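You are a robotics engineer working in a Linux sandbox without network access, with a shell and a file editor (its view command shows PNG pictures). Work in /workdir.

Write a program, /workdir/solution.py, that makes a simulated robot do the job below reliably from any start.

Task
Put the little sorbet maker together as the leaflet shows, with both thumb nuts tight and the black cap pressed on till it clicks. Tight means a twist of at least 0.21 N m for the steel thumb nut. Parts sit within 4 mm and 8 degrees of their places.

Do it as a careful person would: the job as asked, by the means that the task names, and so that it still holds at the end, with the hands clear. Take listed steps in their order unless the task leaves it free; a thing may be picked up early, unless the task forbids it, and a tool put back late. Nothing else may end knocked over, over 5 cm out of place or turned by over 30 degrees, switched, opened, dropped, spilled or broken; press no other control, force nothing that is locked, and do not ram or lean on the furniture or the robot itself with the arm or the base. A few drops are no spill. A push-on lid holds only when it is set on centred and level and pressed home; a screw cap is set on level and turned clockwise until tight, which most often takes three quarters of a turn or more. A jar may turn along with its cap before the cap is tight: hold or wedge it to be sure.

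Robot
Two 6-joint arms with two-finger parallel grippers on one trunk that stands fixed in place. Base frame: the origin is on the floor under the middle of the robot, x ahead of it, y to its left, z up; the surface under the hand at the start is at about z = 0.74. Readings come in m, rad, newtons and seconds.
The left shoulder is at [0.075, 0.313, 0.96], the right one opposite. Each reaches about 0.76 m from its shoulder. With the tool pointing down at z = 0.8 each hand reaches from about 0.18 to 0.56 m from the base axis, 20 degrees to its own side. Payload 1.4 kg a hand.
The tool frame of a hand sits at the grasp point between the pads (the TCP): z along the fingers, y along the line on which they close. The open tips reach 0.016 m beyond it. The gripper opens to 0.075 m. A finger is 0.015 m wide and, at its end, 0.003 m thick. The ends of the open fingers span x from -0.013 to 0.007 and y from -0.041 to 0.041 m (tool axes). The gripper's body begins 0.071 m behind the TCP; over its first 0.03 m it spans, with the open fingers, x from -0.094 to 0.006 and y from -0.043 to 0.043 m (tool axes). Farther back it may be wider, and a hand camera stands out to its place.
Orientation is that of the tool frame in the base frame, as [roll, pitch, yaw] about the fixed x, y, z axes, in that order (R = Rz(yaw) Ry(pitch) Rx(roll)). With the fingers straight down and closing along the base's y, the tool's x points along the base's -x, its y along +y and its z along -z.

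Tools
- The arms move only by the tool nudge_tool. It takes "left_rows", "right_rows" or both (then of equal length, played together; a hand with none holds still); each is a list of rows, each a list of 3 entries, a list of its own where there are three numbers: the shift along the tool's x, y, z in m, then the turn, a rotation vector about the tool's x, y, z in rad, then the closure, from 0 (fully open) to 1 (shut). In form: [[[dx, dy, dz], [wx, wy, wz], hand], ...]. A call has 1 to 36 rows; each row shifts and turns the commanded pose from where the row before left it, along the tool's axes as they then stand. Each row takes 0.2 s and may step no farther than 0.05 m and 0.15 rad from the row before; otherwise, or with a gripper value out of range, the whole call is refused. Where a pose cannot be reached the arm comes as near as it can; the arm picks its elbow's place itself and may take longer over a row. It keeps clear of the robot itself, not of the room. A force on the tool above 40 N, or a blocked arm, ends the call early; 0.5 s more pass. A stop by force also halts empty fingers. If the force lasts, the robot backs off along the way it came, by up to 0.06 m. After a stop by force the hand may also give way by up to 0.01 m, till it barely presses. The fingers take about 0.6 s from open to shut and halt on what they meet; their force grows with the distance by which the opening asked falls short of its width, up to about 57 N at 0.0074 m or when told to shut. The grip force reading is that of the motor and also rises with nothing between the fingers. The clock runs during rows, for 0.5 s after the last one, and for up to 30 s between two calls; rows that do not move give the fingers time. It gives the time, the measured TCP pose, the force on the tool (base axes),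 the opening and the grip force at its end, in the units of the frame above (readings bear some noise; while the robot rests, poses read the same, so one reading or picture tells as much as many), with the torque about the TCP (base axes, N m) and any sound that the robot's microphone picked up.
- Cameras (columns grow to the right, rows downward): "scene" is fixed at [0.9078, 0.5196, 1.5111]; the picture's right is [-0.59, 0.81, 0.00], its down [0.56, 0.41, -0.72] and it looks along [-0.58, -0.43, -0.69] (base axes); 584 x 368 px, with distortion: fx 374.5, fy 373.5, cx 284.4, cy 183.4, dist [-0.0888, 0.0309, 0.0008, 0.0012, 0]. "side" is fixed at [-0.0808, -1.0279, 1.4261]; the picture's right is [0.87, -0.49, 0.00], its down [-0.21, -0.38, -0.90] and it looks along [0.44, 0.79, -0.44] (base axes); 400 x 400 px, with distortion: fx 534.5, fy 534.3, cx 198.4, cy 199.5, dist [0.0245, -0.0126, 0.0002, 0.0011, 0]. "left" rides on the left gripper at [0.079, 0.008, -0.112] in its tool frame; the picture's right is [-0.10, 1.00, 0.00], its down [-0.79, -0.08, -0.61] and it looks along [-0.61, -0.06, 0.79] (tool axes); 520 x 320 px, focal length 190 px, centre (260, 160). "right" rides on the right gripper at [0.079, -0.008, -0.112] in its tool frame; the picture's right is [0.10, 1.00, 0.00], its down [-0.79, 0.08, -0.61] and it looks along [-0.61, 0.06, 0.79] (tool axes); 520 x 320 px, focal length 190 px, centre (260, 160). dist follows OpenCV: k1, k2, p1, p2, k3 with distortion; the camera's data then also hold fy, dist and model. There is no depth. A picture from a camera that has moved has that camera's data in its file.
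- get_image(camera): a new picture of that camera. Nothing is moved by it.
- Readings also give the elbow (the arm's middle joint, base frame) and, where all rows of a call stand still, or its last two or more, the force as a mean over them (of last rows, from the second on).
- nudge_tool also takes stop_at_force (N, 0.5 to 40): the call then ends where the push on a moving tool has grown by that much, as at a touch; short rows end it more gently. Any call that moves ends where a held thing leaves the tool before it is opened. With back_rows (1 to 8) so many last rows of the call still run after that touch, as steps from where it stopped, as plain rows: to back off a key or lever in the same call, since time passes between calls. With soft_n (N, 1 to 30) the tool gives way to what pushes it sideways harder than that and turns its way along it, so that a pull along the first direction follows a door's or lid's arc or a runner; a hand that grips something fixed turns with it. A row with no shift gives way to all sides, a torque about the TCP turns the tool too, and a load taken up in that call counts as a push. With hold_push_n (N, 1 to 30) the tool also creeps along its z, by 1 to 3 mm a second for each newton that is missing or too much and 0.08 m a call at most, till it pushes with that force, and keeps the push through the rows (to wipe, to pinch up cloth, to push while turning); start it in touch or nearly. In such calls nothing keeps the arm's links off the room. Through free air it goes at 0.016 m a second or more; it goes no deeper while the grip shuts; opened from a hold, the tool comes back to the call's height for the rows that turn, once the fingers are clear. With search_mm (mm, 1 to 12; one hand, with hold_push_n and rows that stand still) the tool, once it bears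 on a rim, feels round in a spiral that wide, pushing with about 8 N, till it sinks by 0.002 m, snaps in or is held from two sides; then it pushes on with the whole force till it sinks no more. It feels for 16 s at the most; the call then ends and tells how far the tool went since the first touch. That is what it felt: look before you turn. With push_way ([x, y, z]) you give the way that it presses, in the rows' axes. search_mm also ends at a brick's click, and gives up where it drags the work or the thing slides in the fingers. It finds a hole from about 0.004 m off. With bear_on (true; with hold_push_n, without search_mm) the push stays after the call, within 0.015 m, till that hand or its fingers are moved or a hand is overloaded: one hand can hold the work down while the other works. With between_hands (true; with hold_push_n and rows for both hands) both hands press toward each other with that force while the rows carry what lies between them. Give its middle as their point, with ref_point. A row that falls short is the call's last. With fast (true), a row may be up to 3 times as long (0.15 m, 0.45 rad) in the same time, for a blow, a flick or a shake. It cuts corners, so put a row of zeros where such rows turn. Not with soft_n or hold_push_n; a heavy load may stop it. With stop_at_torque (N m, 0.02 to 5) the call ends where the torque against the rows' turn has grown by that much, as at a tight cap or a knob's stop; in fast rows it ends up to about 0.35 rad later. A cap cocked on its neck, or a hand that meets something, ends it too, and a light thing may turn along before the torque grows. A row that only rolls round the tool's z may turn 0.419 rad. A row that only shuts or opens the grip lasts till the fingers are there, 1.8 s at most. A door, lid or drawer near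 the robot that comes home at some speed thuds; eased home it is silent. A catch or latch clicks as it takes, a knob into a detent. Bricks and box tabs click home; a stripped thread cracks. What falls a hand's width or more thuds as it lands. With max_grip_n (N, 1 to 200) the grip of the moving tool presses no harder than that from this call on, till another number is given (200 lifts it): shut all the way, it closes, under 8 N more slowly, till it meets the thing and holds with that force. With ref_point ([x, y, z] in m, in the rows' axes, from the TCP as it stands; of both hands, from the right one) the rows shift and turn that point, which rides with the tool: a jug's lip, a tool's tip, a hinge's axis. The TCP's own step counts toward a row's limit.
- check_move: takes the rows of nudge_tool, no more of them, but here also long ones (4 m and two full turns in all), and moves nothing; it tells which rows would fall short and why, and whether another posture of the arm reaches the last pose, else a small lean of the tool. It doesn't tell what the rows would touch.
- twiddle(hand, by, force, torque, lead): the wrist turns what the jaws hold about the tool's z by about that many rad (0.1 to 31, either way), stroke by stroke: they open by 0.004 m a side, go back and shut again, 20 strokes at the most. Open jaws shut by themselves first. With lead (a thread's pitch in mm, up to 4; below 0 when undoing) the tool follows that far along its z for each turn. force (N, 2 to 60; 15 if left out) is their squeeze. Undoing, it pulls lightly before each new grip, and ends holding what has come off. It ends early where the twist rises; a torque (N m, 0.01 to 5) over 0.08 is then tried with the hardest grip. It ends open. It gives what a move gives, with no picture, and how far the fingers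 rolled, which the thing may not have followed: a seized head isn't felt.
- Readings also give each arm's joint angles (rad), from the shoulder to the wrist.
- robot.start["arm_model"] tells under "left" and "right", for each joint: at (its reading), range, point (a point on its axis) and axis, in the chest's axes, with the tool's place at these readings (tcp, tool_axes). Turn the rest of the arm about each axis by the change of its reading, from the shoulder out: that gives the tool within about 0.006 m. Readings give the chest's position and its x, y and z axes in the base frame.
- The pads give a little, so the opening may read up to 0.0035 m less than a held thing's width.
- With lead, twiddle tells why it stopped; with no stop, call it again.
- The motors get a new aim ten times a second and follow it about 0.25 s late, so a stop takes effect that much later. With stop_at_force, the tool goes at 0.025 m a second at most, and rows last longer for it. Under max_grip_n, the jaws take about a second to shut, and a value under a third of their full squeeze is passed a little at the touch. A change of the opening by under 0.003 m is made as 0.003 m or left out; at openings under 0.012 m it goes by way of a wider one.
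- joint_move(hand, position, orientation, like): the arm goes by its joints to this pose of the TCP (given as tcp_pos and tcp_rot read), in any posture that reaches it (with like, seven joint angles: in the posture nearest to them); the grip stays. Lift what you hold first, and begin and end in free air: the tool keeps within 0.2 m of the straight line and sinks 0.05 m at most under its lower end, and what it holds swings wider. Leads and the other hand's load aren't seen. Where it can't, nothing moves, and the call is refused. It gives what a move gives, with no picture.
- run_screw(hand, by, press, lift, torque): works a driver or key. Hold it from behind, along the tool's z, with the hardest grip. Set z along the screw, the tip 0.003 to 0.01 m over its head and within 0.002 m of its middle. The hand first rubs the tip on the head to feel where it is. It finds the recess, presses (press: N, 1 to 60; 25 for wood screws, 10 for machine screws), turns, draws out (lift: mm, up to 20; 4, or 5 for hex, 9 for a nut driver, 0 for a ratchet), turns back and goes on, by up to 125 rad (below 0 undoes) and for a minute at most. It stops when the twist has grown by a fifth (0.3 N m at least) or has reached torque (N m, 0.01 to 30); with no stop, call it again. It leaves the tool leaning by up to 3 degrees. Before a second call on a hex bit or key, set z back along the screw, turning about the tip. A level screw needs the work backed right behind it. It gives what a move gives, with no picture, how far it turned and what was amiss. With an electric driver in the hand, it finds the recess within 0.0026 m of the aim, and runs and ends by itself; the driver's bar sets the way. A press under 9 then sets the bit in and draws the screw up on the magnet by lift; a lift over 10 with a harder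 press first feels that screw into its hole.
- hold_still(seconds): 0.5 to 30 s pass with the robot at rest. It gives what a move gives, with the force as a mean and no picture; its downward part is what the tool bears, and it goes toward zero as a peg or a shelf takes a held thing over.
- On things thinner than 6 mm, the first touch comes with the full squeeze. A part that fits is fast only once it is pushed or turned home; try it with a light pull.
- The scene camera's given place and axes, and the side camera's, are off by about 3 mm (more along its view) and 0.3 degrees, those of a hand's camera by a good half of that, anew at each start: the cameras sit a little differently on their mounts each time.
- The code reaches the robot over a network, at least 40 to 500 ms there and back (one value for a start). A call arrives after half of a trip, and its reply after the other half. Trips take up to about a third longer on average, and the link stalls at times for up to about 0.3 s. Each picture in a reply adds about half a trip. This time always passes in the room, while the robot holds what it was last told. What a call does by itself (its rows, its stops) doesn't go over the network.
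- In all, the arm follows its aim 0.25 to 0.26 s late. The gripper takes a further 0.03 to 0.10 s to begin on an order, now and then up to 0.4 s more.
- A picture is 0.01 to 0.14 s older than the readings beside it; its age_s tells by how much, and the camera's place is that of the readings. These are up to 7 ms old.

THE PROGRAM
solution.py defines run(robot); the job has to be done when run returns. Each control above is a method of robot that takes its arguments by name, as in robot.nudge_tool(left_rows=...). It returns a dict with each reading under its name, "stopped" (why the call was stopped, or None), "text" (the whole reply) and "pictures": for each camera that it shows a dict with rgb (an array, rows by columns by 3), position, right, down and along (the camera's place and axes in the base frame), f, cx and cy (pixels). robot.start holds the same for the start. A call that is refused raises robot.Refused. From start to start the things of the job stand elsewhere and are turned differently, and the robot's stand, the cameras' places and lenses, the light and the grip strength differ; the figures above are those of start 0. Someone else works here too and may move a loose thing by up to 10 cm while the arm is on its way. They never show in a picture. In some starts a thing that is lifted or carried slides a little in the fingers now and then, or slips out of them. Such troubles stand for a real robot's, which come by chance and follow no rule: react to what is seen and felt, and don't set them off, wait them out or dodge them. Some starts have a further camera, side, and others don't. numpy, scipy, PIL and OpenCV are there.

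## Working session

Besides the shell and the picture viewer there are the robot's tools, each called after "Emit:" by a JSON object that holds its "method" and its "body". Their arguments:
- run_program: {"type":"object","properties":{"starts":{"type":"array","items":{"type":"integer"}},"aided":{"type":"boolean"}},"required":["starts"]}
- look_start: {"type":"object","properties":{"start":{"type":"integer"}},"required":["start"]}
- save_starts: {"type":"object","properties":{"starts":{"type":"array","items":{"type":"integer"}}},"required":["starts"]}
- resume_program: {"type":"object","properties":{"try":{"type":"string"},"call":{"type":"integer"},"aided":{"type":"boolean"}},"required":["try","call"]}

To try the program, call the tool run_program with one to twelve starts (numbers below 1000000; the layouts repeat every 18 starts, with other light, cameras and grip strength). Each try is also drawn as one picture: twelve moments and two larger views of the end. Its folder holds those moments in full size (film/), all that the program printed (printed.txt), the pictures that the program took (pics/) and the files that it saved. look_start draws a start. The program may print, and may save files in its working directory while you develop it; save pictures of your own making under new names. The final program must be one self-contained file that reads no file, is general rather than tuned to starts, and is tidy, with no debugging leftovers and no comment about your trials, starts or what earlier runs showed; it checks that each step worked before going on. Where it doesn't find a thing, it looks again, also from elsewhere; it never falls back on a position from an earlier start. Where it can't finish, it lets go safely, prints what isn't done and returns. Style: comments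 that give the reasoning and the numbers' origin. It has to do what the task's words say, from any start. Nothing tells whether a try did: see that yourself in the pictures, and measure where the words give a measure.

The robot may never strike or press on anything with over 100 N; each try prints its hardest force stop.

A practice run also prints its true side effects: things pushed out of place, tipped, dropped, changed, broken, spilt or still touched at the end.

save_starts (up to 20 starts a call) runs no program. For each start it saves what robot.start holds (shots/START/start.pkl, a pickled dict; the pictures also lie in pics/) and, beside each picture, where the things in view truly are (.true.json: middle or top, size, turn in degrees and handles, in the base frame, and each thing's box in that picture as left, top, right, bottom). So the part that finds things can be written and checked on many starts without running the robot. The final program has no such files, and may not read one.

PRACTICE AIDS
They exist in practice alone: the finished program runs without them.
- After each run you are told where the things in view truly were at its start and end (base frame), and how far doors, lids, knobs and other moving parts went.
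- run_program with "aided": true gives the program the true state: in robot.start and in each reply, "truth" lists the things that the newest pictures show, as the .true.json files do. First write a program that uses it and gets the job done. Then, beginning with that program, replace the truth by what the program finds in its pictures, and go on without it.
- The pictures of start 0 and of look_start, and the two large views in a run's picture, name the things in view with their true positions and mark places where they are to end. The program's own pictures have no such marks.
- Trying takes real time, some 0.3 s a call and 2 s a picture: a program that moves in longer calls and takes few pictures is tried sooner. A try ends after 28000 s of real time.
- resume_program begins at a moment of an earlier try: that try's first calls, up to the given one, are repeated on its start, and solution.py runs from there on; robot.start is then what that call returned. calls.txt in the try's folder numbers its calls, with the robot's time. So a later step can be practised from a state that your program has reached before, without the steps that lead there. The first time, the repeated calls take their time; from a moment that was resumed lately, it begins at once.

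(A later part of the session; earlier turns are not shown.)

```bash
cd /workdir; sed -n 260,450p src/k_job.py
```

```text
        path[-1] = arm.solve(T, way)
        back = np.linspace(arm.goal, path[0], 2 + int(np.abs(path[0] - arm.goal).max() / 0.04))[1:]
        arm.run([*back, path[0], *path[1:-1], (path[-2] + 3 * path[-1]) / 4, path[-1]])
        print('   arrive', fmt(difference(arm.pose, T)), fmt(arm.q - arm.goal), fmt(arm.bias))  #dbg
        arm.learn()

    def reach_for(self, move):
        """Bring the fingers to a part, looking twice on the way that it is still there."""
        arm, body = move.arm, move.body
        print(body.shape.name, arm.side, round(move.cost, 1), 'width', fmt(move.width), 'pitch', round(np.arccos(-(body.pose @ move.hand)[2, 2]) / DEG), move.goal is not None and round(np.arccos(-(move.goal @ move.hand)[2, 2]) / DEG), 'sweep', round(move.sweep / DEG), 't', max(a.reply['t'] for a in self.arms))  #dbg
        self.park(self.other(arm))
        arm.closure, arm.opening = 1 - move.opening / FULL_OPENING, max(arm.opening, move.opening)
        up, height = way_in(body.pose @ move.hand), hover_height(body, body.pose @ move.hand)

        def hand(over):
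            return shift(up * over) @ body.pose @ move.hand

        far = self.approach(arm, arm.reach(hand(height)), body.base or body)
        self.go(arm, arm.reach(hand(height)))
        arm.resync()
        near, far.spread = self.look(arm), 2.5 * VIEW_SPREAD
        self.sighted([near], body.base or body)
        self.sighted([far, near], body)
        for _ in range(3):
            self.arrive(arm, hand(height - 0.016), up * 0.02)
            if norm(difference(arm.pose, arm.target)[:3]) < max(0.3 * (move.opening - move.width) - MM, 2 * MM):
                break
        arm.run(arm.straight(hand(0), 0.006))
        miss = difference(hand(0), arm.pose)[:3]
        if norm(miss) > 1.5 * MM:
            arm.run(arm.straight(shift(np.clip(0.7 * miss, -0.003, 0.003)) @ arm.target, 0.001))
        print('  at pick', fmt(miss), fmt(difference(arm.pose, hand(0))))  #dbg

    def take(self, move, step):
        """Close the fingers on a part and lift it."""
        arm, body = move.arm, move.body
        self.reach_for(move)
        arm.play_rows(arm.finger_rows(0), max_grip_n=200)
        off = difference(inv(arm.pose) @ body.pose @ move.hand, np.eye(4))
        print('  closed', fmt(off), arm.opening, arm.reply[arm.side + '_grasp_force'])  #dbg
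        if not max(move.width - 0.006, EMPTY) < arm.opening < move.width + 0.004:
            body.lost = True
            raise Trouble(f"the fingers closed to {arm.opening / MM:.0f} mm on the {body.shape.name}")
        # The pads centre and square the part, so only what the hand is off along them remains.
        grip = moved(np.eye(4), off * [1, 0, 1, 0, 1, 0]) @ inv(move.hand)
        if body.shape is NUT:
            grip = grip @ spin(2, wrap(np.arctan2(grip[1, 1], grip[1, 0]) + FLAT / 2 * (arm.opening > ON_FLATS), FLAT))
        arm.held, arm.grip, arm.first_grip = body, grip, grip
        arm.load = np.r_[apply(grip, body.shape.middle), step.mass]
        self.lift(arm, shift(0, 0, self.lift_for(body, step)) @ arm.target)

    def lift(self, arm, T):
        """Raise the hand straight to T; a part that does not come along with some newtons is let go."""
        arm.run(arm.straight(T, 0.006))
        print('  lifted', fmt(difference(arm.pose, T)), arm.opening, fmt(arm.force, 1))  #dbg
        if arm.pose[2, 3] < T[2, 3] - 0.012:
            body = self.release(arm, arm.opening + SLACK)
            body.lost = True
            raise Trouble(f"the {body.shape.name} is stuck")

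    def release(self, arm, opening):
        """Let go of the held part and raise the fingers clear of it; returns the part."""
        body = arm.held
        body.pose = arm.pose @ arm.grip
        arm.held, arm.load = None, NO_LOAD
        arm.freeze()
        arm.play_rows(arm.rows([arm.goal]) + arm.finger_rows(opening))
        arm.withdraw(way_in(arm.target) * hover_height(body, arm.target))
        return body

    def set_down(self, move):
        """Put the held part on the table."""
        arm, body = move.arm, move.body
        print('  set down', fmt(move.goal[:3, 3]), round(heading(move.goal) / DEG), round(tilt(move.goal) / DEG))  #dbg
        self.park(self.other(arm))
        self.travel(arm, arm.reach(shift(0, 0, LIFT) @ move.goal @ inv(arm.grip)))
        arm.run(arm.straight(shift(0, 0, -0.003) @ move.goal @ inv(arm.grip), 0.004))
        self.release(arm, move.opening)
        body.pose = move.goal
        self.sighted([self.look(arm)], body)

    # ---- Measuring a part against the pail, with both hands' cameras ----
    def loosen(self, body, expected, spread):
        """The bodies for a fit: body, the pail about where it is, and its contents where they sit in it."""
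        pail = self.part(PAIL)
        pail.expected, pail.spread = upright(pail.position, heading(pail.pose)), [0.002] * 3 + [0.003, 0.003, 0.01]
        body.expected, body.spread = expected, spread
        return [body, *self.assembled]

    def bring_observer(self, fitting):
        """Put the other hand's camera where it best tells how the held part lies to what it has to meet."""
        arm, step, observer = fitting.arm, fitting.step, self.other(fitting.arm)
        shape, height, _ = max(step.entries, key=lambda entry: entry[2])
        postures = [arm.reach(fitting.hand(*place)) for place in ((shape, height + HOVER), (PAIL, step.top), (PAIL, step.height))]
        others = self.but(arm.held, *self.assembled)
        own, hand = self.imagine(arm, postures[0]), arm_as_body(arm)
        own.blockers, hand.pose = [], own.tool
        bodies = self.loosen(Body(step.shape, own.tool @ arm.grip), own.tool @ arm.grip, [0.003] * 3 + [0.04] * 3)
        # How the probes shift against the target when the cameras and the bodies move; height matters less.
        probes, target = apply(bodies[0].pose, step.probes), bodies.index(self.part(shape))
        J = np.zeros((len(probes), 2 + len(bodies), 3, 6))
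        for k, sign in ((0, 1), (target, -1)):
            J[:, 2 + k] = [sign * carried(probe - bodies[k].position)[:3] * [[1], [1], [0.4]] for probe in probes]
        J = J.swapaxes(1, 2).reshape(3 * len(probes), -1)
        centre, room = probes.mean(0), self.room(observer, postures=[arm.q, *postures])
        options = [view for view in self.lookouts(observer, centre, room, 140, 0.45)
                   if unit(view.camera[:3, 3] - centre)[2] > 0.15][:60]
        if not options:
            raise Trouble(f"the {observer.side} hand finds no place to watch from")
        options[0].spread = LOOSE_VIEW
        known = prior_equations([own, options[0]], bodies, np.zeros((2, 6)))[0]
        index = np.r_[0:6, 12:len(known)]
        known[np.ix_(index, index)] += 0.03 * edge_equations([own], bodies, others, 1)[0]

        def doubt(view):
            view.blockers, H = [hand], known.copy()
            H[6:, 6:] += 0.03 * edge_equations([view], bodies, others, 1)[0]
            return np.trace(J @ np.linalg.solve(H, J.T))

        best = min(options, key=doubt)
        print('  observer options', len(options), best.q.round(2), fmt(best.camera[:3, 3] - centre), fmt(np.sqrt(doubt(best) / len(probes))))  #dbg
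        self.travel(observer, best.q)

    def watch(self, arm):
        """Pictures of the pail from both hands; the working hand's camera sets the frame."""
        own = self.look(arm)
        self.sighted([own], self.part(PAIL))
        side = self.look(self.other(arm))
        register(side, self.assembled, self.but(*self.assembled))
        side.spread = 2 * VIEW_SPREAD
        return [own, side]

    def measure(self, views, body, expected, lean, guesses):
        """Fit a part together with the pail and its contents; returns the guess that fits clearly better, if any."""
        pail, others = self.part(PAIL), self.but(body, *self.assembled)
        better = reconsider(views, body, guesses, self.assembled + others)
        if better is not None:
            body.pose = expected = better
        views[1].spread = LOOSE_VIEW
        bodies = self.loosen(body, expected, [0.002] * 3 + [lean] * 3)
        old = [b.pose for b in bodies]  #dbg
        cameras = fit(views, bodies, others, trust=0.1)
        for b, o in zip(bodies, old): print('  measured', b.shape.name, fmt(difference(b.pose, o)), round(b.score, 2), round(b.seen), fmt(difference(inv(pail.pose) @ b.pose, np.eye(4))) if b is not pail else (fmt(b.position), fmt(tilt(b.pose)), fmt(views[1].rest)), 'SWITCHED' * (b is body and better is not None)) if b.seen > 10 else 0  #dbg
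        record(views, bodies, others, cameras)  #dbg
        if pail.score < 0.38:
            pail.lost = True
            raise Trouble("the pail is not where it was")
        return better

    def measure_held(self, arm):
        """See how the part sits in the fingers, in which it may have slid."""
        views, body = self.watch(arm), arm.held
        tool = views[0].tool
        # A small part's lean hardly shows, so it is taken to change less.
        slid = self.measure(views, body, tool @ arm.first_grip, 0.012 if body.shape in (NUT, CAP, LID) else 0.02,
                            tool @ slides(body.shape) @ arm.grip)
        arm.grip = inv(tool) @ body.pose
        if slid is not None:
            arm.first_grip = inv(tool) @ slid

    def check_seat(self, fitting, body):
        """See that a part that was let go sits right."""
        step, views = fitting.step, self.watch(fitting.arm)
        if step.pinned:
            body.pose = make_pose(fitting.at(PAIL, step.height)[:3, 3], body.pose[:3, :3])
        x, y, yaw = grid([step.play + MM] * 2 + [0.005 * (body.shape.folds > 0)], 0.5 * MM).T
        guesses = shift(np.c_[x, y, 0 * x]) @ fitting.at(PAIL, step.height) @ spin(2, yaw * (30 if step.keyed else 100))
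        self.measure(views, body, body.pose, 0.04, guesses)
        body.lost = body.score < 0.35
        if body.lost or not self.adopt(body, step):
            body.lost = body.score < 0.5 or step.pinned
            raise Trouble(f"the {body.shape.name} does not sit right")

    def adopt(self, body, step):
        """Tells if a part is in its seat; if so, it is from now on fitted as riding on the pail."""
        rest = inv(self.part(PAIL).pose) @ body.pose
        miss = min((difference(rest, seat) for seat in step.seats), key=lambda miss: norm(miss[3:]))
        off, lean = norm(miss[:2]), norm(miss[3:] * [1, 1, step.keyed])
        print('  adopt?', fmt(miss)) if off < 0.03 else 0  #dbg
        # What is round a pin cannot be off it, however it seems to sit. Another part that has caught on
        # something is 7 mm high at the least; the crank sags by 4 degrees.
        if not (off < 0.008 and -0.011 < miss[2] < 0.0045 and lean < 25 * DEG if step.pinned
                else off < step.play + 0.003 and abs(miss[2]) < 0.0035 and lean < 7.5 * DEG):
            return False
        position = step.seats[0, :3, 3] + np.r_[miss[:2], 0] * step.play / max(off, step.play)
        if body.shape is NUT and miss[2] < -0.003:      # it has been screwed on already
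            position[2] = max(rest[2, 3], BRIDGE_TOP * MM)
        body.expected = make_pose(position, rest[:3, :3]) if body.shape is CRANK else upright(position, heading(rest))
        lean = 0.015 if body.shape is CRANK else 0.002
        body.base, body.spread = self.part(PAIL), [0.3 * MM + 0.25 * step.play] * 2 + [0.4 * MM, lean, lean, 0.02]
        body.pose, self.seated[step] = body.base.pose @ body.expected, body
```

```bash
cd /workdir; cat src/j_scene.py
```

```text
# ----------------------------------------------------------------------------
# The scene: moving about in it, looking at it and keeping track of its things.
# ----------------------------------------------------------------------------
# Postures of the left arm (the right one mirrors them). The survey's were picked so that their pictures cover
# the table and together pin down the arm's errors; the hand stays above everything that can stand there.
MIRROR = {"left": np.ones(6), "right": np.array([-1, 1, 1, 1, -1, -1])}
PARK = np.array([0.95, -0.15, 0.1, 1.2, 0.0, 0.0])
SURVEY = np.array([[-0.05, 0.08, 0.03, 1.38, -0.26, 0.05], [-0.44, 0.17, 0.22, 1.28, 0.86, 0.44],
                   [-0.60, 0.31, 0.04, 1.35, 0.68, 1.42], [-0.55, 0.59, -0.57, 0.98, -0.44, 1.59],
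                   [-0.27, -0.47, 0.69, 0.72, 0.39, 1.47], [-0.24, -0.79, 0.28, 1.32, -0.11, 1.43],
                   [-0.18, -0.59, 0.72, 0.73, -0.01, -0.35], [-0.86, 0.73, -0.97, 1.37, 0.21, 0.02],
                   [-0.81, 0.50, -0.44, 1.25, 0.03, -0.63], [-0.76, 0.32, -0.21, 1.28, -0.11, -1.09],
                   [-0.30, -0.14, 0.82, -0.17, -0.79, -1.19], [0.82, 0.38, -0.07, 1.38, -0.67, -1.46]])
# Before anything is found: as high as the tallest part, and as the leaflets beyond x = 0.52 m.
UNSEEN = Body(Shape("unseen").slab((180, 900), (-800, 800), (700, 945)).slab((520, 900), (-800, 800), (700, 1010)),
              np.eye(4))


# The part of the table on which things may lie (x, y).
AREA = np.array([0.19, -0.6]), np.array([0.66, 0.6])
TALL = PAIL, CAN, DASHER
# A part that seems to lean by less than this (degrees) stands upright; small parts' fits are the least sure.
LEAST_LEAN = {PAIL: 5, CAN: 5, DASHER: 5, LID: 5, BRIDGE: 2, NUT: 8, CAP: 10}


def arm_as_body(arm):
    """What an arm hides from the other hand's camera."""
    frames, cube = arm.frames, grid([1, 1, 1], 1)
    shape = Shape("arm").slab((-82, -6), (-36, 36), (-210, -105)).slab((-6, 108), (-24, 24), (-146, -96))
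    for corners in gripper_corners(arm.opening):
        shape.block((corners[:, None] + 1.5 * MM * cube).reshape(-1, 3))
    joints = np.vstack([frames[2:5, :3, 3], apply(frames[4], WRIST_MOTOR[1])])
    for link in itertools.pairwise(apply(inv(frames[6]), joints)):
        shape.block((np.array(link)[:, None] + 0.033 * cube).reshape(-1, 3))
    return Body(shape, frames[6])


def set_upright(body):
    if tilt(body.pose) < LEAST_LEAN.get(body.shape, 0) * DEG:
        middle = shift(body.shape.middle)
        body.pose = upright((body.pose @ middle)[:3, 3], heading(body.pose)) @ inv(middle)


def slab(centre, reach, top):
    """A square of the table's space in which something may stand."""
    return Body(Shape("slab").slab(*[(-reach / MM, reach / MM)] * 2, (0, top / MM)), shift(*centre[:2], 0))


def top_of(bodies):
    return max(apply(body.pose, body.shape.hull)[:, 2].max() for body in bodies)


def align(view, body, others, reach=0.012):
    """The shift across the line of sight that puts body's edges on those in the picture."""
    sight = unit(apply(body.pose, body.shape.middle) - view.camera[:3, 3])
    right = unit(np.cross(view.camera[:3, 1], sight))
    pose, _ = search([view], body.shape, [body.pose], grid([reach] * 2, 0.7 * MM) @ [right, np.cross(sight, right)], others)
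    return pose[:3, 3] - body.position


def register(view, bodies, others=()):
    """Correct a camera's pose by bodies whose places are known; far from the survey's postures it is some mm off."""
    shown = [visible_edges(view, body, [*bodies, *others])[3].sum() for body in bodies]
    if max(shown) > 60:
        view.set_camera(shift(-align(view, bodies[np.argmax(shown)], [*bodies, *others])) @ view.camera)
    fixed = [Body(body.shape, body.pose, [1e-5] * 6) for body in bodies]
    view.spread = LOOSE_VIEW
    view.set_camera(*fit([view], fixed, others, (4, 3, 2, 1.5, 1), trust=0.1))


class Scene:
    def __init__(self, robot):
        self.robot = robot
        self.arms = [Arm(robot, side) for side in SHOULDER]
        self.rng = np.random.default_rng(0)
        self.things = []
        self.assembled = []         # the pail and what is in it or on it
        self.hazards = [UNSEEN]     # where something may stand that has not been found
        self.last_view = {}

    def other(self, arm):
        return self.arms[arm is self.arms[0]]

    def part(self, shape):
        return next(body for body in self.things if body.shape is shape)

    def but(self, *bodies):
        """All other things, with the held ones where the hands now have them."""
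        for arm in self.arms:
            if arm.held:
                arm.held.pose = arm.pose @ arm.grip
        return [body for body in self.things if body not in bodies]

    def room(self, arm, opening=None, without=(), postures=None):
        """The space for arm with the fingers at opening, while the other arm stays or takes these postures."""
        other = self.other(arm)
        centres, radii = arm_balls(joint_frames(other.side, np.array(postures or [other.q])), hand_balls(other.opening))
        big = radii > 0.01
        return Room(arm, self.but(arm.held, *without) + self.hazards, arm.opening if opening is None else opening,
                    apply(arm.grip, arm.held.shape.skin()) if arm.held and arm.held not in without else None,
                    (centres[:, big].reshape(-1, 3), np.tile(radii[big], len(centres))))

    def full_room(self, arm, opening, without):
        """The space that arm will have once the other one is parked."""
        return self.room(arm, opening, without, [PARK * MIRROR[self.other(arm).side]])

    def ceiling(self):
        """The height of the tallest thing that stands loose."""
        return top_of(self.but(self.part(BENCH), *(arm.held for arm in self.arms)))

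    def overhead(self, arm, q):
        """Postures over q in which the hand and its load are above all loose things, the least changed first."""
        room, frames = self.room(arm), arm.true_frames(q, 0.0)
        across = frames[1, :3, 1]
        changes = sorted(itertools.product(range(-5, 6), range(3)), key=lambda change: np.hypot(*change))
        hands = np.array([moved(frames[6], np.r_[0.06 * back * np.cross(EZ, across), 10 * DEG * lean * across])
                          for lean, back in changes])
        lowest = (apply(hands, room.hand[:, :3])[..., 2] - room.hand[:, 3]).min(1)
        hands[:, 2, 3] += np.maximum(self.ceiling() + 0.02 - lowest, 0)
        postures = arm.solve(hands)
        postures = postures[joint_room(postures) > 0.05]
        return postures[room.gap(postures) > 0.012]

    def go(self, arm, *stops):
        """Go through postures by clear ways; between the inner ones, above all loose things."""
        corners = [arm.goal]
        for k, q in enumerate(stops):
            room = self.room(arm)
            if 0 < k < len(stops) - 1:
                room.bodies.append(slab([0.98, 0], 0.8, self.ceiling()))
            if np.abs(q - corners[-1]).max() > 0.002:
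                corners += room.route(corners[-1], q, self.rng)
        stopped = arm.glide(corners[1:])
        if stopped or np.abs(arm.goal - arm.q).max() > 0.08:
            arm.relax()
            raise Trouble(f"the {arm.side} arm did not get where it was sent ({stopped})")
        arm.learn()

    def travel(self, arm, q):
        """Go up, across and down to q, as someone may have moved a thing into any lower way."""
        self.go(arm, *([*self.overhead(arm, end), end][0] for end in (arm.goal, q)), q)

    def park(self, arm):
        """Take an arm out of the way; with a part in it, the hand stays over the table."""
        q = PARK * MIRROR[arm.side]
        if arm.held:
            q[0] *= 0.1
            q = [*self.overhead(arm, q), q][0]
        if np.abs(arm.goal - q).max() > 0.01:
            self.travel(arm, q)
            arm.resync()

    def look(self, arm):
        view = self.last_view[arm] = View(arm, self.robot.get_image(camera=arm.side)["pictures"][arm.side])
        view.blockers = [arm_as_body(self.other(arm))]
        arm.q = view.q
        return view

    def imagine(self, arm, q):
        """The view that the arm's camera would have in a posture; it has no picture."""
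        view = copy.copy(self.last_view[arm])
        view.q, view.colour, view.spread = q, None, VIEW_SPREAD
        view.place(np.zeros(6))
        return view

    def lookouts(self, arm, centre, room, count, farthest=0.36):
        """Views that the arm's camera could have of centre, from postures drawn at random."""
        # The wrist is bent no farther than in the survey, where the calibration holds.
        q = self.rng.uniform([-1.5, -1.0, -1.0, -0.4, -1.0, -1.7], [1.5, 1.3, 1.2, 1.42, 1.0, 1.7], (30000, 6))
        x, y, z = apply(inv(forward(arm.side, q) @ arm.mount()), centre[None])[:, 0].T
        # The gripper covers the picture's lower middle.
        q = q[(z > 0.13) & (z < farthest) & (np.abs(x) < 0.6 * z) & (y < -0.1 * z) & (y > -0.6 * z)][:500]
        views, blockers = [self.imagine(arm, posture) for posture in q[room.gap(q) > 0.02][:count]], [arm_as_body(self.other(arm))]
        for view in views:
            view.blockers = blockers
        return views

    def shift_with(self, body, pose):
        """Give body a new pose; the pail takes all that is in it along."""
        body.pose = pose
        for each in self.assembled:
            if each.base is body:
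                each.pose = pose @ each.expected

    def sighted(self, views, body):
        """Fit a thing anew to close views, if they show enough of it."""
        others = self.but(body)
        pose, _ = search(views, body.shape, [body.pose], grid([0.01, 0.01, 0], 0.5 * MM), others)
        lean = 0.004 if tilt(body.pose) < 0.02 else 0.04
        new = Body(body.shape, pose, [0.003, 0.003, 0.001, lean, lean, 0.08])
        fit(views, [new], others, trust=0.2)
        print('  sighted', body.shape.name, fmt(difference(new.pose, body.pose)), round(new.score, 2), round(new.seen))  #dbg
        record(views, [new], others)  #dbg
        if new.seen > 12 + 150 * body.shape.size:
            # Few of a large thing's edges fit by chance; of a small one's, up to 40 per cent do.
            if new.score < (0.33 if body.shape in TALL else 0.42):
                body.lost = True
                raise Trouble(f"the {body.shape.name} is not where it was")
            set_upright(new)
            self.shift_with(body, new.pose)

    def approach(self, arm, q, body):
        """Look down from over q, to see that body and the tall things near it are still where they were."""
        options, shown = [*self.overhead(arm, q), q][:20], []
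        for posture in options:
            view = self.imagine(arm, posture)
            view.blockers = [Body(arm.held.shape, view.tool @ arm.grip)] if arm.held else []
            shown.append(visible_edges(view, body, self.but(body, arm.held))[3].sum())
        self.travel(arm, options[np.argmax(shown >= 0.6 * np.max(shown))])
        view = self.look(arm)
        self.sighted([view], body)
        for thing in self.but(body, arm.held, *self.assembled[1:]):
            if thing.shape in TALL and norm(thing.position - body.position) < 0.3:
                self.sighted([view], thing)
        return view

    def look_over(self, low, high, count, views, known):
        """Take count more pictures of a part of the table, each of what the others have shown least."""
        middle = np.r_[(low + high) / 2, TABLE + 0.012]
        cells = middle + grid(np.r_[(high - low) / 2, 0], max(0.02, (high - low).max() / 30))

        def shown(view):
            away = view.camera[:3, 3] - cells
            return in_sight(view, cells, known) * np.sqrt(np.abs(unit(away)[:, 2])) * np.minimum(0.18 / norm(away), 1) ** 2

        for arm in self.arms:
            self.park(arm)
        taken, sight = [], 0.08 + sum(shown(view) for view in views) + np.zeros(len(cells))
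        options = [view for arm in self.arms if not arm.held for centre in cells[self.rng.choice(len(cells), 4)]
                   for view in self.lookouts(arm, centre, self.room(arm), 20)]
        gains = [shown(view) for view in options]
        for _ in range(min(count, len(options))):
            # Pictures from nearly the same place add little.
            fresh = [min([1] + [norm(view.camera[:3, 3] - old.camera[:3, 3]) / 0.12 for old in taken]) for view in options]
            k = np.argmax(np.log1p(gains / sight).sum(1) * fresh)
            sight += gains[k]
            taken.append(options[k])
        for arm in self.arms:
            for view in sorted((view for view in taken if view.arm is arm), key=lambda view: view.q[5]):
                self.park(self.other(arm))
                self.travel(arm, view.q)
                views.append(self.look(arm))
                register(views[-1], known)

    def locate(self, body):
        """Find a thing anew: where it was, then round there, then all over the table."""
        group, shape = self.assembled if body.shape is PAIL else [body], body.shape
        others, centre, views = self.but(*group, *(arm.held for arm in self.arms)), body.position[:2], []
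        # What is in the pail hides some of its edges.
        sure = SURE[shape] * (0.85 if len(group) > 1 else 1)

        def seek(middle, reach, count, guess):
            low, high = np.clip([middle - reach, middle + reach], *AREA)
            self.look_over(low, high, count, views, [other for other in others if not other.lost])
            best = refine(views, shape, guess, others, 0.012, 0.15)
            best.score *= min(1, 0.3 + tinted(views, best))
            if best.score < sure + DOUBT:
                elsewhere = find(Plan(views, *np.clip([low - 0.1, high + 0.1], *AREA)), shape, others)
                best = max(best, elsewhere, key=lambda each: each.score)
            print('  locate', shape.name, reach, fmt(difference(best.pose, body.pose)), round(tilt(best.pose) / DEG), best.score)  #dbg
            record(views, [best], others)  #dbg
            return best

        # Till it is found, the arms keep above all places that it may have been moved to.
        self.hazards = [slab(centre, 0.1 + norm((shape.high - shape.low)[:2]) / 2, min(top_of(group), TABLE + 0.02 + shape.size))]
        try:
            # The more of the table has been seen, the less sure a find needs to be.
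            for reach, count, share in ((0.02, 3, 1), (0.13, 4, 0.95), (0.2, 5, 0.9), (1.0, 12, 0.9), (1.0, 12, 0.8)):
                found = seek(centre, reach, count, body.pose)
                if 0.75 * sure < found.score < sure + DOUBT:
                    found = seek(apply(found.pose, shape.middle)[:2], 0.02, 3, found.pose)
                if found.score > share * sure:
                    set_upright(found)
                    twins = found.pose @ symmetries(shape)
                    self.shift_with(body, min(twins, key=lambda T: norm(difference(T, body.pose)[3:])))
                    body.lost = False
                    return
        finally:
            self.hazards = []
        raise DeadEnd(f"the {shape.name} is nowhere to be seen")

    def survey(self):
        """Calibrate the arms and find the bench and all the parts."""
        for arm in self.arms:
            if arm.pose[2, 3] < 0.99:
                arm.follow(arm.straight(shift(0, 0, 1.0 - arm.pose[2, 3]) @ arm.target))
            self.go(arm, PARK * MIRROR[arm.side])
            arm.resync()
        views = []
        for arm in self.arms:
            for q in SURVEY:
                self.go(arm, q * MIRROR[arm.side])
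                views.append(self.look(arm))
            self.go(arm, PARK * MIRROR[arm.side])
        tracks = calibrate(self.arms, views)
        plan, found = Plan(views, *AREA), []
        for shape in (BENCH, PAIL, CAN, LID, DASHER):
            found.append(find(plan, shape, found))
        level(self.arms, views, tracks, [body for body in found if body.score > 0.8 * SURE[body.shape]])
        self.things, self.hazards, self.assembled = found, [], [found[1]]
        plan = Plan(views, *AREA)
        for shape in (BRIDGE, CRANK, CAP, NUT, NUT):
            self.things.append(find(plan, shape, self.things))
        for body in self.things:
            set_upright(body)
            print(body.shape.name, body.position.round(4), round(heading(body.pose) / DEG), round(tilt(body.pose) / DEG), round(body.score, 2))  #dbg
            body.lost = body.score < SURE[body.shape] and body.shape is not BENCH
        # What cannot be found now may show once the tall parts are out of the way.
        for body in self.things:
            with contextlib.suppress(Trouble, DeadEnd):
                if body.lost:
                    self.locate(body)
```

```bash
cd /workdir; cat src/i_grasp.py src/h_find.py src/f_parts.py
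```

```text
# ----------------------------------------------------------------------------
# Choosing how to take a part, so that the same hold also lets it be set down.
# ----------------------------------------------------------------------------
# The fingers open by this much more than the part is wide; in tight places by less, at a cost.
SLACK = 0.016
SLACKS = ((SLACK, 0.0), (0.009, 2.0))
LIFT = 0.036    # lifts the fingertips, which reach 16 mm beyond the TCP, 20 mm clear
FLAT = 60 * DEG
ON_FLATS = 26.5 * MM    # a nut is 25 mm wide over its flats and 29 mm over its corners
HARDEST_PRESS = 44      # N; the arm's own flex takes a sixth of it, so the tool stays under the robot's stop at 40 N


def symmetries(shape):
    return spin(2, np.arange(shape.folds or 24) * 2 * np.pi / (shape.folds or 24))


@functools.cache
def holds(shape):
    """For each pinch: its width, the hand's poses in the part's frame, and their costs."""
    found = []
    for centre, axis, width, cost in shape.pinches:
        across = EZ if abs(axis[2]) < 0.5 else EX
        frames = [make_pose(centre, np.c_[np.cross(y, across), y, across]) for y in (axis, -axis)]
        # The finger narrows to its tip, so the deeper the part sits the better; its middle is at x = -1 mm.
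        leans, depths = (a.ravel() for a in np.meshgrid(np.arange(0, 360, 6) * DEG, np.arange(1, 14, 3) * MM))
        hands = np.concatenate([frame @ spin(1, leans) @ shift(np.c_[0 * depths + MM, 0 * depths, -depths])
                                for frame in frames])
        costs = cost + np.tile(depths / 0.008, 2) ** 2
        # Nothing but the pads may touch the part; inside the can they do so with their edges.
        balls, aloft = hand_balls(width + (SLACK if shape is CAN else 0.006)), shift(0, 0, 1)
        free = gap_to([Body(shape, aloft)], apply(aloft @ hands, balls[:, :3]), balls[:, 3]) > 0.002
        found.append((width, hands[free], costs[free]))
    return found


def way_in(hands):
    """The direction from which open fingers come: as upright as it can be along the pads."""
    y = hands[..., :3, 1]
    return unit(EZ - y * y[..., 2:])


def stance_cost(room, hands, lifts, leeway=0.0):
    """How awkward it is to have the hand at each pose, and lifted from it by each of lifts; inf if it cannot be."""
    costs = np.where((hands[:, 2, 2] < -0.1) & (np.abs(hands[:, 2, 1]) < 0.6), 3 * hands[:, 2, 1] ** 2, np.inf)
    postures = []
    for lift in [np.zeros((len(hands), 3)), *lifts]:
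        fine = np.flatnonzero(np.isfinite(costs))
        q = np.zeros((len(hands), 6))
        if len(fine):
            q[fine] = room.arm.solve(shift(np.broadcast_to(lift, (len(hands), 3))[fine]) @ hands[fine])
        spare = joint_room(q)
        costs += np.where(spare > 0.05, (0.1 / np.maximum(spare, 0.05)) ** 2, np.inf) / (1 + len(lifts))
        postures.append(q)
    for q, least in zip(postures, [1.5 * MM] + [4 * MM] * len(lifts)):
        fine = np.flatnonzero(np.isfinite(costs))
        for part in np.array_split(fine, len(fine) // 300 + 1) if len(fine) else ():
            gaps = room.gap(q[part]) + leeway
            costs[part] += np.where(gaps > least, (2 * least / np.maximum(gaps, least)) ** 2, np.inf)
    return costs


@dataclasses.dataclass
class Move:
    """One way to carry a part."""
    cost: float = np.inf
    arm: Arm = None
    body: Body = None
    width: float = 0.0          # of the part between the fingers
    opening: float = 0.0
    hand: np.ndarray = None     # the hand's pose in the part's frame
    goal: np.ndarray = None     # the pose that the part is to have
    sweep: float = 0.0          # for a nut, how far the hand can turn round it, half of that to either side
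    push: np.ndarray = None     # for the cap, the direction in which to press it


def hover_height(body, hands):
    """How far to lift the hand till its fingers are 20 mm clear of the part."""
    return np.maximum(apply(body.pose, body.shape.hull)[:, 2].max() - hands[..., 2, 3], 0) + LIFT


def setting_costs(room, hands, goals, rise):
    """For each hand and goal, the cost of bringing the part there from rise (m) above."""
    return stance_cost(room, (goals @ hands[:, None]).reshape(-1, 4, 4), [rise * EZ]).reshape(len(hands), -1)


def plan_move(arms, room_for, body, pinches, lift, goals, rise, leeway):
    """The least awkward move that takes body by one of the pinches, lifts it by lift (m) and brings it to a goal.

    Where it takes the part, the arm may use up leeway (m) of the room that it usually keeps.
    """
    best, turns = Move(), symmetries(body.shape)
    for (slack, tight), (width, hands, costs), arm in itertools.product(SLACKS, pinches, arms):
        hands, costs = hands[costs + tight < best.cost], costs[costs + tight < best.cost] + tight
        if len(hands) == 0:
            continue
        room = room_for(arm, width + slack, without=[body])
        taking = (body.pose @ turns @ hands[:, None]).reshape(-1, 4, 4)
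        lifts = [way_in(taking) * hover_height(body, taking)[:, None]] + ([lift * EZ] if lift > LIFT else [])
        taking = stance_cost(room, taking, lifts, leeway).reshape(len(hands), -1)
        fine = costs + taking.min(1) < best.cost
        if not fine.any():
            continue
        hands, costs, taking = hands[fine], costs[fine], taking[fine]
        setting = setting_costs(room, hands, goals, rise)
        costs = costs + taking.min(1) + setting.min(1)
        k = costs.argmin()
        if costs[k] < best.cost:
            turn = turns[taking[k].argmin()]
            best = Move(costs[k], arm, body, width, width + slack, turn @ hands[k], goals[setting[k].argmin()] @ inv(turn))
    return best


def stroke_within(sweep):
    """A stroke of whole flats brings the fingers back on flats; a loose nut also turns along by its corners."""
    return sweep // FLAT * FLAT or sweep


def plan_strokes(arms, room_for, nut, seat):
    """The best hold in which to run a nut down to its seat; short strokes cost more, as more of them are needed."""
    best, (width, hands, costs), step = Move(), holds(NUT)[0], 10 * DEG
    goals, opening = seat @ spin(2, np.arange(36) * step), width + SLACK
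    # Fingers that lie nearly level would rub on the bridge.
    costs = costs + (np.arccos(-hands[:, 2, 2]) / (58 * DEG)) ** 4
    for arm in arms:
        low, high = (setting_costs(room_for(arm, opening, without=[nut]), hands, goals, rise) for rise in (0.009, 0.05))
        for steps in (4, 5, 7, 8, 9, 13, 19):
            first = steps // 2
            total = np.mean([np.roll(low, k - first, 1) for k in range(steps + 1)], 0) + 0.2 * high
            total += costs[:, None] + 9 * FLAT / stroke_within(steps * step) + 10 / steps
            k, middle = np.unravel_index(total.argmin(), total.shape)
            if total[k, middle] < best.cost:
                goal = goals[middle] @ spin(2, (first - steps / 2) * step)
                hand = spin(2, heading(goal) - heading(nut.pose)) @ hands[k]
                best = Move(total[k, middle], arm, nut, width, opening, hand, sweep=steps * step)
    return best


def fingertip(hands):
    """The lower edge of the shut fingers' end (tool frame)."""
    return np.multiply.outer(np.where(hands[..., 2, 0] > 0, FINGER[0, 1], FINGER[0, 2]), EX) + FINGER[0, 0] * EZ


def plan_press(arms, room_for, cap):
    """The best way to press on the cap's top with shut fingers.

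    The soft joints need a command far beyond the touch, and the robot counts itself blocked once that is turned
    0.45 rad from the hand. So the posture should bend little; a push that leans away from the shoulder helps.
    """
    best, top = Move(), apply(cap.pose, CAP.high * EZ)
    hands = np.array([spin(2, yaw * DEG) @ spin(1, np.pi - pitch * DEG)
                      for yaw in range(-90, 91, 10) for pitch in range(-12, 61, 4)])
    hands = shift(top + 2 * MM * EZ) @ hands @ shift(-fingertip(hands))
    for arm in arms:
        costs = stance_cost(room_for(arm, 0.0, without=[cap]), hands, [LIFT * EZ])
        away = unit((top - SHOULDER[arm.side]) * [1, 1, 0])
        for hand, cost in zip(hands[np.isfinite(costs)], costs[np.isfinite(costs)]):
            J = jacobian(arm.true_frames(arm.solve(hand), 0.0), top)
            for lean in (0, 0.06, 0.12, 0.2, 0.3):
                bend = norm(J[3:] @ ((lean * away - EZ) @ J[:3] / STIFFNESS)) * HARDEST_PRESS
                total = 0.3 * cost + (bend / 0.36) ** 6 + (lean / 0.15) ** 2
                if total < best.cost:
                    best = Move(total, arm, cap, hand=inv(cap.pose) @ hand, push=unit(lean * away - EZ))
                    best.bend = bend  #dbg
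    return best


def standing(shape):
    """How a shape leans when it stands on the table; the crank's arm sinks till its end touches."""
    return spin(1, (9 if shape is CRANK else 0) * DEG)


def free_spots(shape, lean, bench, others):
    """Lists of poses in which shape can be set down with this lean, one for each of a few handy spots."""
    def beside_board(points):
        return BOARD.distance(apply(inv(bench.pose), points).reshape(-1, 3) * [1, 1, 0] + BOARD.middle * EZ)

    # The table's near edge is 0.265 m before the bench's origin, and its right edge 0.7 m beside it.
    # With its middle 45 mm from them, only the bridge can stick out, and it cannot tip.
    corner = np.maximum(bench.position[:2] - [0.22, 0.655], [0.19, -1])
    places = grid([0.1, 0.45, 0], 0.02) + [corner[0] + 0.1, 0, 0]
    places = places[places[:, 1] > corner[1]]
    handy = norm(np.c_[places[:, 0] - 0.34, 0.5 * (np.abs(places[:, 1]) - 0.15)])
    lean = shift(-apply(lean, shape.middle)) @ lean
    turns = shift(0, 0, TABLE - apply(lean, shape.hull)[:, 2].min()) @ symmetries(CAN) @ lean
    skin, taken, others = shape.skin(), [], [other for other in others if other is not bench]
    for place in places[np.argsort(handy)]:
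        if all(norm(place - old) > 0.06 for old in taken):
            # It has to stand wholly on the board or wholly off it.
            on_board = beside_board(place)[0] <= 0
            poses = shift(place + on_board * BOARD.high * EZ) @ turns
            points = apply(poses, skin)
            edge = beside_board(points).reshape(len(poses), -1)
            free = ((edge <= 0) if on_board else (edge > 0.01)).all(1)
            free &= gap_to(others, points, 0.0, table=False) > 0.015
            # Seen from 31 mm over the board, only what stands on it or round it comes nearer than 30 mm.
            points[..., 2] = TABLE + 0.039
            free &= gap_to([bench], points, 0.0, table=False) > 0.03
            if free.mean() >= 0.1:
                taken.append(place)
                yield poses[free]


# ----------------------------------------------------------------------------
# Finding a part anywhere on the table.
# ----------------------------------------------------------------------------
def resting(shape, step, leans, floors):
    """Poses in all headings (step in degrees), for each lean (pitch, roll) and floor (mm over the table)."""
    poses = []
    for pitch, roll in leans:
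        lean = spin(1, pitch * DEG) @ spin(0, roll * DEG)
        lean = shift(-apply(lean, shape.middle)) @ lean
        folds = (shape.folds or 360) if pitch == roll == 0 else 1
        poses += [upright([0, 0, TABLE + floor * MM - apply(lean, shape.hull)[:, 2].min()], yaw * DEG) @ lean
                  for floor in floors for yaw in np.arange(0, 360 / folds, step)]
    return poses


def likely_poses(shape):
    """The usual poses of a shape, then the rarer ones. Small parts may lie on the board (8 mm) or lean on a rib."""
    if shape is BENCH:
        return [[upright([0, 0, TABLE], yaw * DEG) @ shift(-BOARD.middle * [1, 1, 0]) for yaw in range(-3, 4)]]
    if shape is PAIL:
        return [resting(shape, 3, [(0, 0)], [0])]
    if shape is BRIDGE:
        return [resting(shape, 2, [(0, 0)], [0, 8, 20]) + resting(shape, 2, [(0, 22)], [8]),
                resting(shape, 2, [(0, 22), (3, 0), (0, 90)], [0, 12])]
    if shape is CRANK:
        return [resting(shape, 5, [(8, 0), (16, 0)], [0, 8]) + resting(shape, 5, [(0.1, 0)], [8]), resting(shape, 5, [(0, 88), (0, -88), (-40, 180)], [0, 8])]
    if shape in (NUT, CAP):
        return [resting(shape, 12, [(0, 0)], [0, 8]), resting(shape, 18, [(60, 0), (90, 0), (180, 0)], [-1, 7])]
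    return [resting(shape, 6, [(0, 0)], [0]), resting(shape, 4, [(0, 180)] + [(0, roll) for roll in (90, 80)], [0])]


def merit(views, body, others):
    """How well a fitted body explains the pictures; one that floats or is sunk in the table is no find."""
    floor = apply(body.pose, body.shape.hull)[:, 2].min() - TABLE
    if body.shape in (BENCH, PAIL, CAN, LID, DASHER):
        floor /= 5      # these are found before the table's height is known well
    highest = 0.022 if body.shape in (BRIDGE, CRANK) else 0.011
    misplaced = max(-0.003 - floor, floor - highest, 0) / 0.004
    tint = tinted(best_views(views, body, others, 7), body)
    return body.score * min(1, 0.3 + tint) * np.exp(-misplaced ** 2)


# Over 18 layouts, true finds had a merit above this and false ones one below it.
SURE = {BENCH: 0.48, PAIL: 0.5, CAN: 0.46, DASHER: 0.5, LID: 0.65, BRIDGE: 0.68, CRANK: 0.55, NUT: 0.61, CAP: 0.58}
DOUBT = 0.04


def turned_over(views, shape, place, others):
    """The likeliest few poses of a small part near a place, of all the ways in which it can lie or lean there."""
    leans = [(tip, 0) for tip in range(0, 181, 30)] + [(0, tip) for tip in (30, 60, 90, 120)] * (shape is NUT)
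    poses = shift(*apply(place, shape.middle)[:2], 0) @ resting(shape, 20, leans, [4])
    views, shifts = best_views(views, Body(shape, place), others, 6), grid([0.012, 0.012, 0.007], MM)
    found = sorted((search(views, shape, [pose], shifts, others) for pose in poses), key=lambda each: -each[1])
    return [pose for pose, _ in found[:4]]


def find(plan, shape, others):
    """The body of this shape that the plan's pictures show best, with its merit as its score."""
    def tried(pose, turn=0.0):
        body = refine(plan.views, shape, pose, others, turn=turn)
        body.score = merit(plan.views, body, others) * has_room(shape, body.pose, others)
        return body

    def candidates():
        """Batches of bodies, from the usual and cheap to try to the rare and costly."""
        places = []
        for poses in likely_poses(shape):
            places.append(plan.scan(BOARD if shape is BENCH else shape, poses, others, 2 if shape is PAIL else 6))
            found = sorted(map(tried, places[-1]), key=lambda body: -body.score)
            yield found
            if shape not in (BENCH, PAIL):
                yield [tried(body.pose, 0.2) for body in found[:2]]
        # The plan shows well where a small part lies, but not how.
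        middles = []
        for place in itertools.chain(*zip(*places)) if shape in (NUT, CAP) else ():
            if all(norm(apply(place, shape.middle) - old) > 0.008 for old in middles):
                middles.append(apply(place, shape.middle))
                yield map(tried, turned_over(plan.views, shape, place, others))

    best = Body(shape, shift(0, 0, -1))
    for found in candidates():
        best = max([best, *found], key=lambda body: body.score)
        if best.score > SURE[shape] + DOUBT:
            break
    return best

# ----------------------------------------------------------------------------
# The parts, measured (mm) by fitting these shapes to close pictures of them.
# Each has its origin under its axis and z up, as it is to sit in the end.
# ----------------------------------------------------------------------------
TABLE = 0.74
STUD_X, STUD_TOP = 98, 197


def pail_shape():
    pail = Shape("pail", 2.5, folds=2)
    pail.turned([(0, 0), (71, 0), (83, 141), (74, 141), (63, 14), (0, 14)], smooth=[4])
    for radius, z in ((73, 16), (74, 31), (80.5, 106), (81.5, 120)):     # the two hoops
        pail.circle(radius, z)
    pail.turned([(51, 14), (51, 30), (43.3, 30), (43.3, 14)], smooth=[0, 3])    # the ring for the can
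    for side in (1, -1):
        pail.box(sorted((80 * side, 113 * side)), 28.5, (159, 172))
        pail.box(sorted((80 * side, 88 * side)), 28, (87, 159))
        pail.turned([(4, 172), (4, STUD_TOP - 0.5), (0, STUD_TOP - 0.5)], at=(STUD_X * side, 0))
    return pail.paint(GREEN, [(x, y, 166) for x in (-106, -87, 87, 106) for y in (-9, 9)])


def dasher_shape():
    dasher = Shape("dasher", folds=2).turned([(5.8, 12), (5.8, 165), (0, 165)], smooth=[0])
    dasher.box(9, 9, (165, 185)).turned([(3.4, 185), (3.4, 196), (0, 196)])
    dasher.box(72, 6, (0, 12)).box(6, 72, (0, 12)).box(48.6, 5.3, (87, 96)).box(5.3, 48.6, (51, 60))
    for side in (1, -1):
        blade = sorted((24.3 * side, 36.1 * side))
        dasher.box(blade, 6.4, (12, 102)).box(6.4, blade, (12, 66))
    return dasher


def bridge_shape():
    bridge = Shape("bridge", 2, folds=2).box(224, 30, (0, 12))
    for x, radius in ((-STUD_X, 4.9), (0, 7), (STUD_X, 4.9)):
        bridge.circle(radius, 0, (x, 0)).circle(radius, 12, (x, 0))
    return bridge.paint(GREEN, [(x, y, 8) for x in (-80, -55, -25, 25, 55, 80) for y in (-7, 7)])


def crank_shape():
    crank = Shape("crank", 1.2, folds=1).box(24, 24, (0, 18)).box((12, 73.5), 13.7, (11, 17))
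    crank.outline(rectangle(10, 10), 0).outline(rectangle(10, 10), 18)
    crank.paint(GREEN, [(-8, 0, 9), (0, 8, 9), (0, -8, 9), (20, 0, 14), (35, 0, 14)])
    crank.paint(RED, [(66, 0, z) for z in (32, 40, 48, 56)])
    return crank.turned([(5.5, 17), (11, 34.5), (11, 57), (6, 66), (0, 66)], at=(66, 0), smooth=[1])


def bench_shape():
    """The fixed board for the small parts, and what stands round it and must be left alone."""
    bench = Shape("bench", 4, folds=1).box((-160, 30), 250, (0, 8))
    for x, y, top in (((-20, 20), (55, 65), 20), ((-20, 20), (-65, -55), 20), ((-82, -42), (-42, -32), 19)):
        bench.box(x, y, (8, top))
    bench.box((-172, -122), (190, 480), (0, 8)).circle(68, 4, (-27, 256)).edge((67, -270, 0), (67, 150, 0))
    # The other kit's roof, column and small parts, and the other leaflets, which lean toward the robot.
    for x, y, top in (((-97, 43), (186, 326), 36), ((-164, -130), (202, 234), 94), ((-165, -129), (245, 480), 40),
                      ((67, 300), (-750, -272), 268), ((67, 300), (152, 650), 268)):
        bench.slab(x, y, (0, top))
    # Our leaflet leans back.
    bench.block(np.array([(x, y, z) for y in (-272, 152) for x, z in ((67, 0), (255, 268), (300, 268), (300, 0))]) * MM)
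    return bench


BENCH, PAIL, DASHER, BRIDGE, CRANK = bench_shape(), pail_shape(), dasher_shape(), bridge_shape(), crank_shape()
BOARD = Shape("board", 2, folds=1).box((-160, 30), 250, (0, 8))
CAN = Shape("can", 2).turned([(0, 0), (42, 0), (42, 135), (40, 135), (40, 4), (0, 4)], smooth=[4])
LID = Shape("lid").turned([(0, 0), (38.5, 0), (38.5, 7), (46, 7), (46, 10.5), (14, 10.5), (14, 27), (6.7, 27),
                           (6.7, 0)], smooth=[2, 8])
NUT = Shape("nut", 1, folds=6).prism(hexagon(25.5), 7, 18).turned([(4, 0), (9, 0), (9, 7)]).circle(4, 18)
CAP = Shape("cap", 1).turned([(0, 0), (10.8, 0), (10.8, 14.5), (9.3, 17), (5.5, 19.2), (0, 20.2)], smooth=[2, 3, 4])
CAP.paint(BLACK, grid([5, 5, 0], 5) + [0, 0, 10])


def level_axes(step, end=180):
    angle = np.arange(0, end, step) * DEG
    return np.c_[np.cos(angle), np.sin(angle), 0 * angle]


# The can is wider than the gripper opens, so it is taken by its wall. A higher cost marks a less firm hold.
CAN.pinch((41, 0, 124), EX, 2)
DASHER.pinch((0, 0, 154), level_axes(15), 12)
LID.pinch((0, 0, 20), EX, 28)
BRIDGE.pinch((0, 0, 7), EY, 30).pinch((0, 0, 6), EZ, 12, cost=3)
BRIDGE.pinch((0, 0, 10), EY, 30, cost=2).pinch((12, 0, 9), EY, 30, cost=8)
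CRANK.pinch((0, 0, 11), EY, 24).pinch((66, 0, 46), level_axes(15), 22, cost=6).pinch((0, 0, 9), EZ, 18, cost=6)
# On the corners that the pictures show of a nut the fingers close to 25 mm and hold flat; on its sides, only to 28.
NUT.pinch((0, 0, 13), EX, 28.9).pinch((0, 0, 13), level_axes(15, 60)[1:], 28.9, cost=3)
CAP.pinch((0, 0, 10), EX, 22)
```

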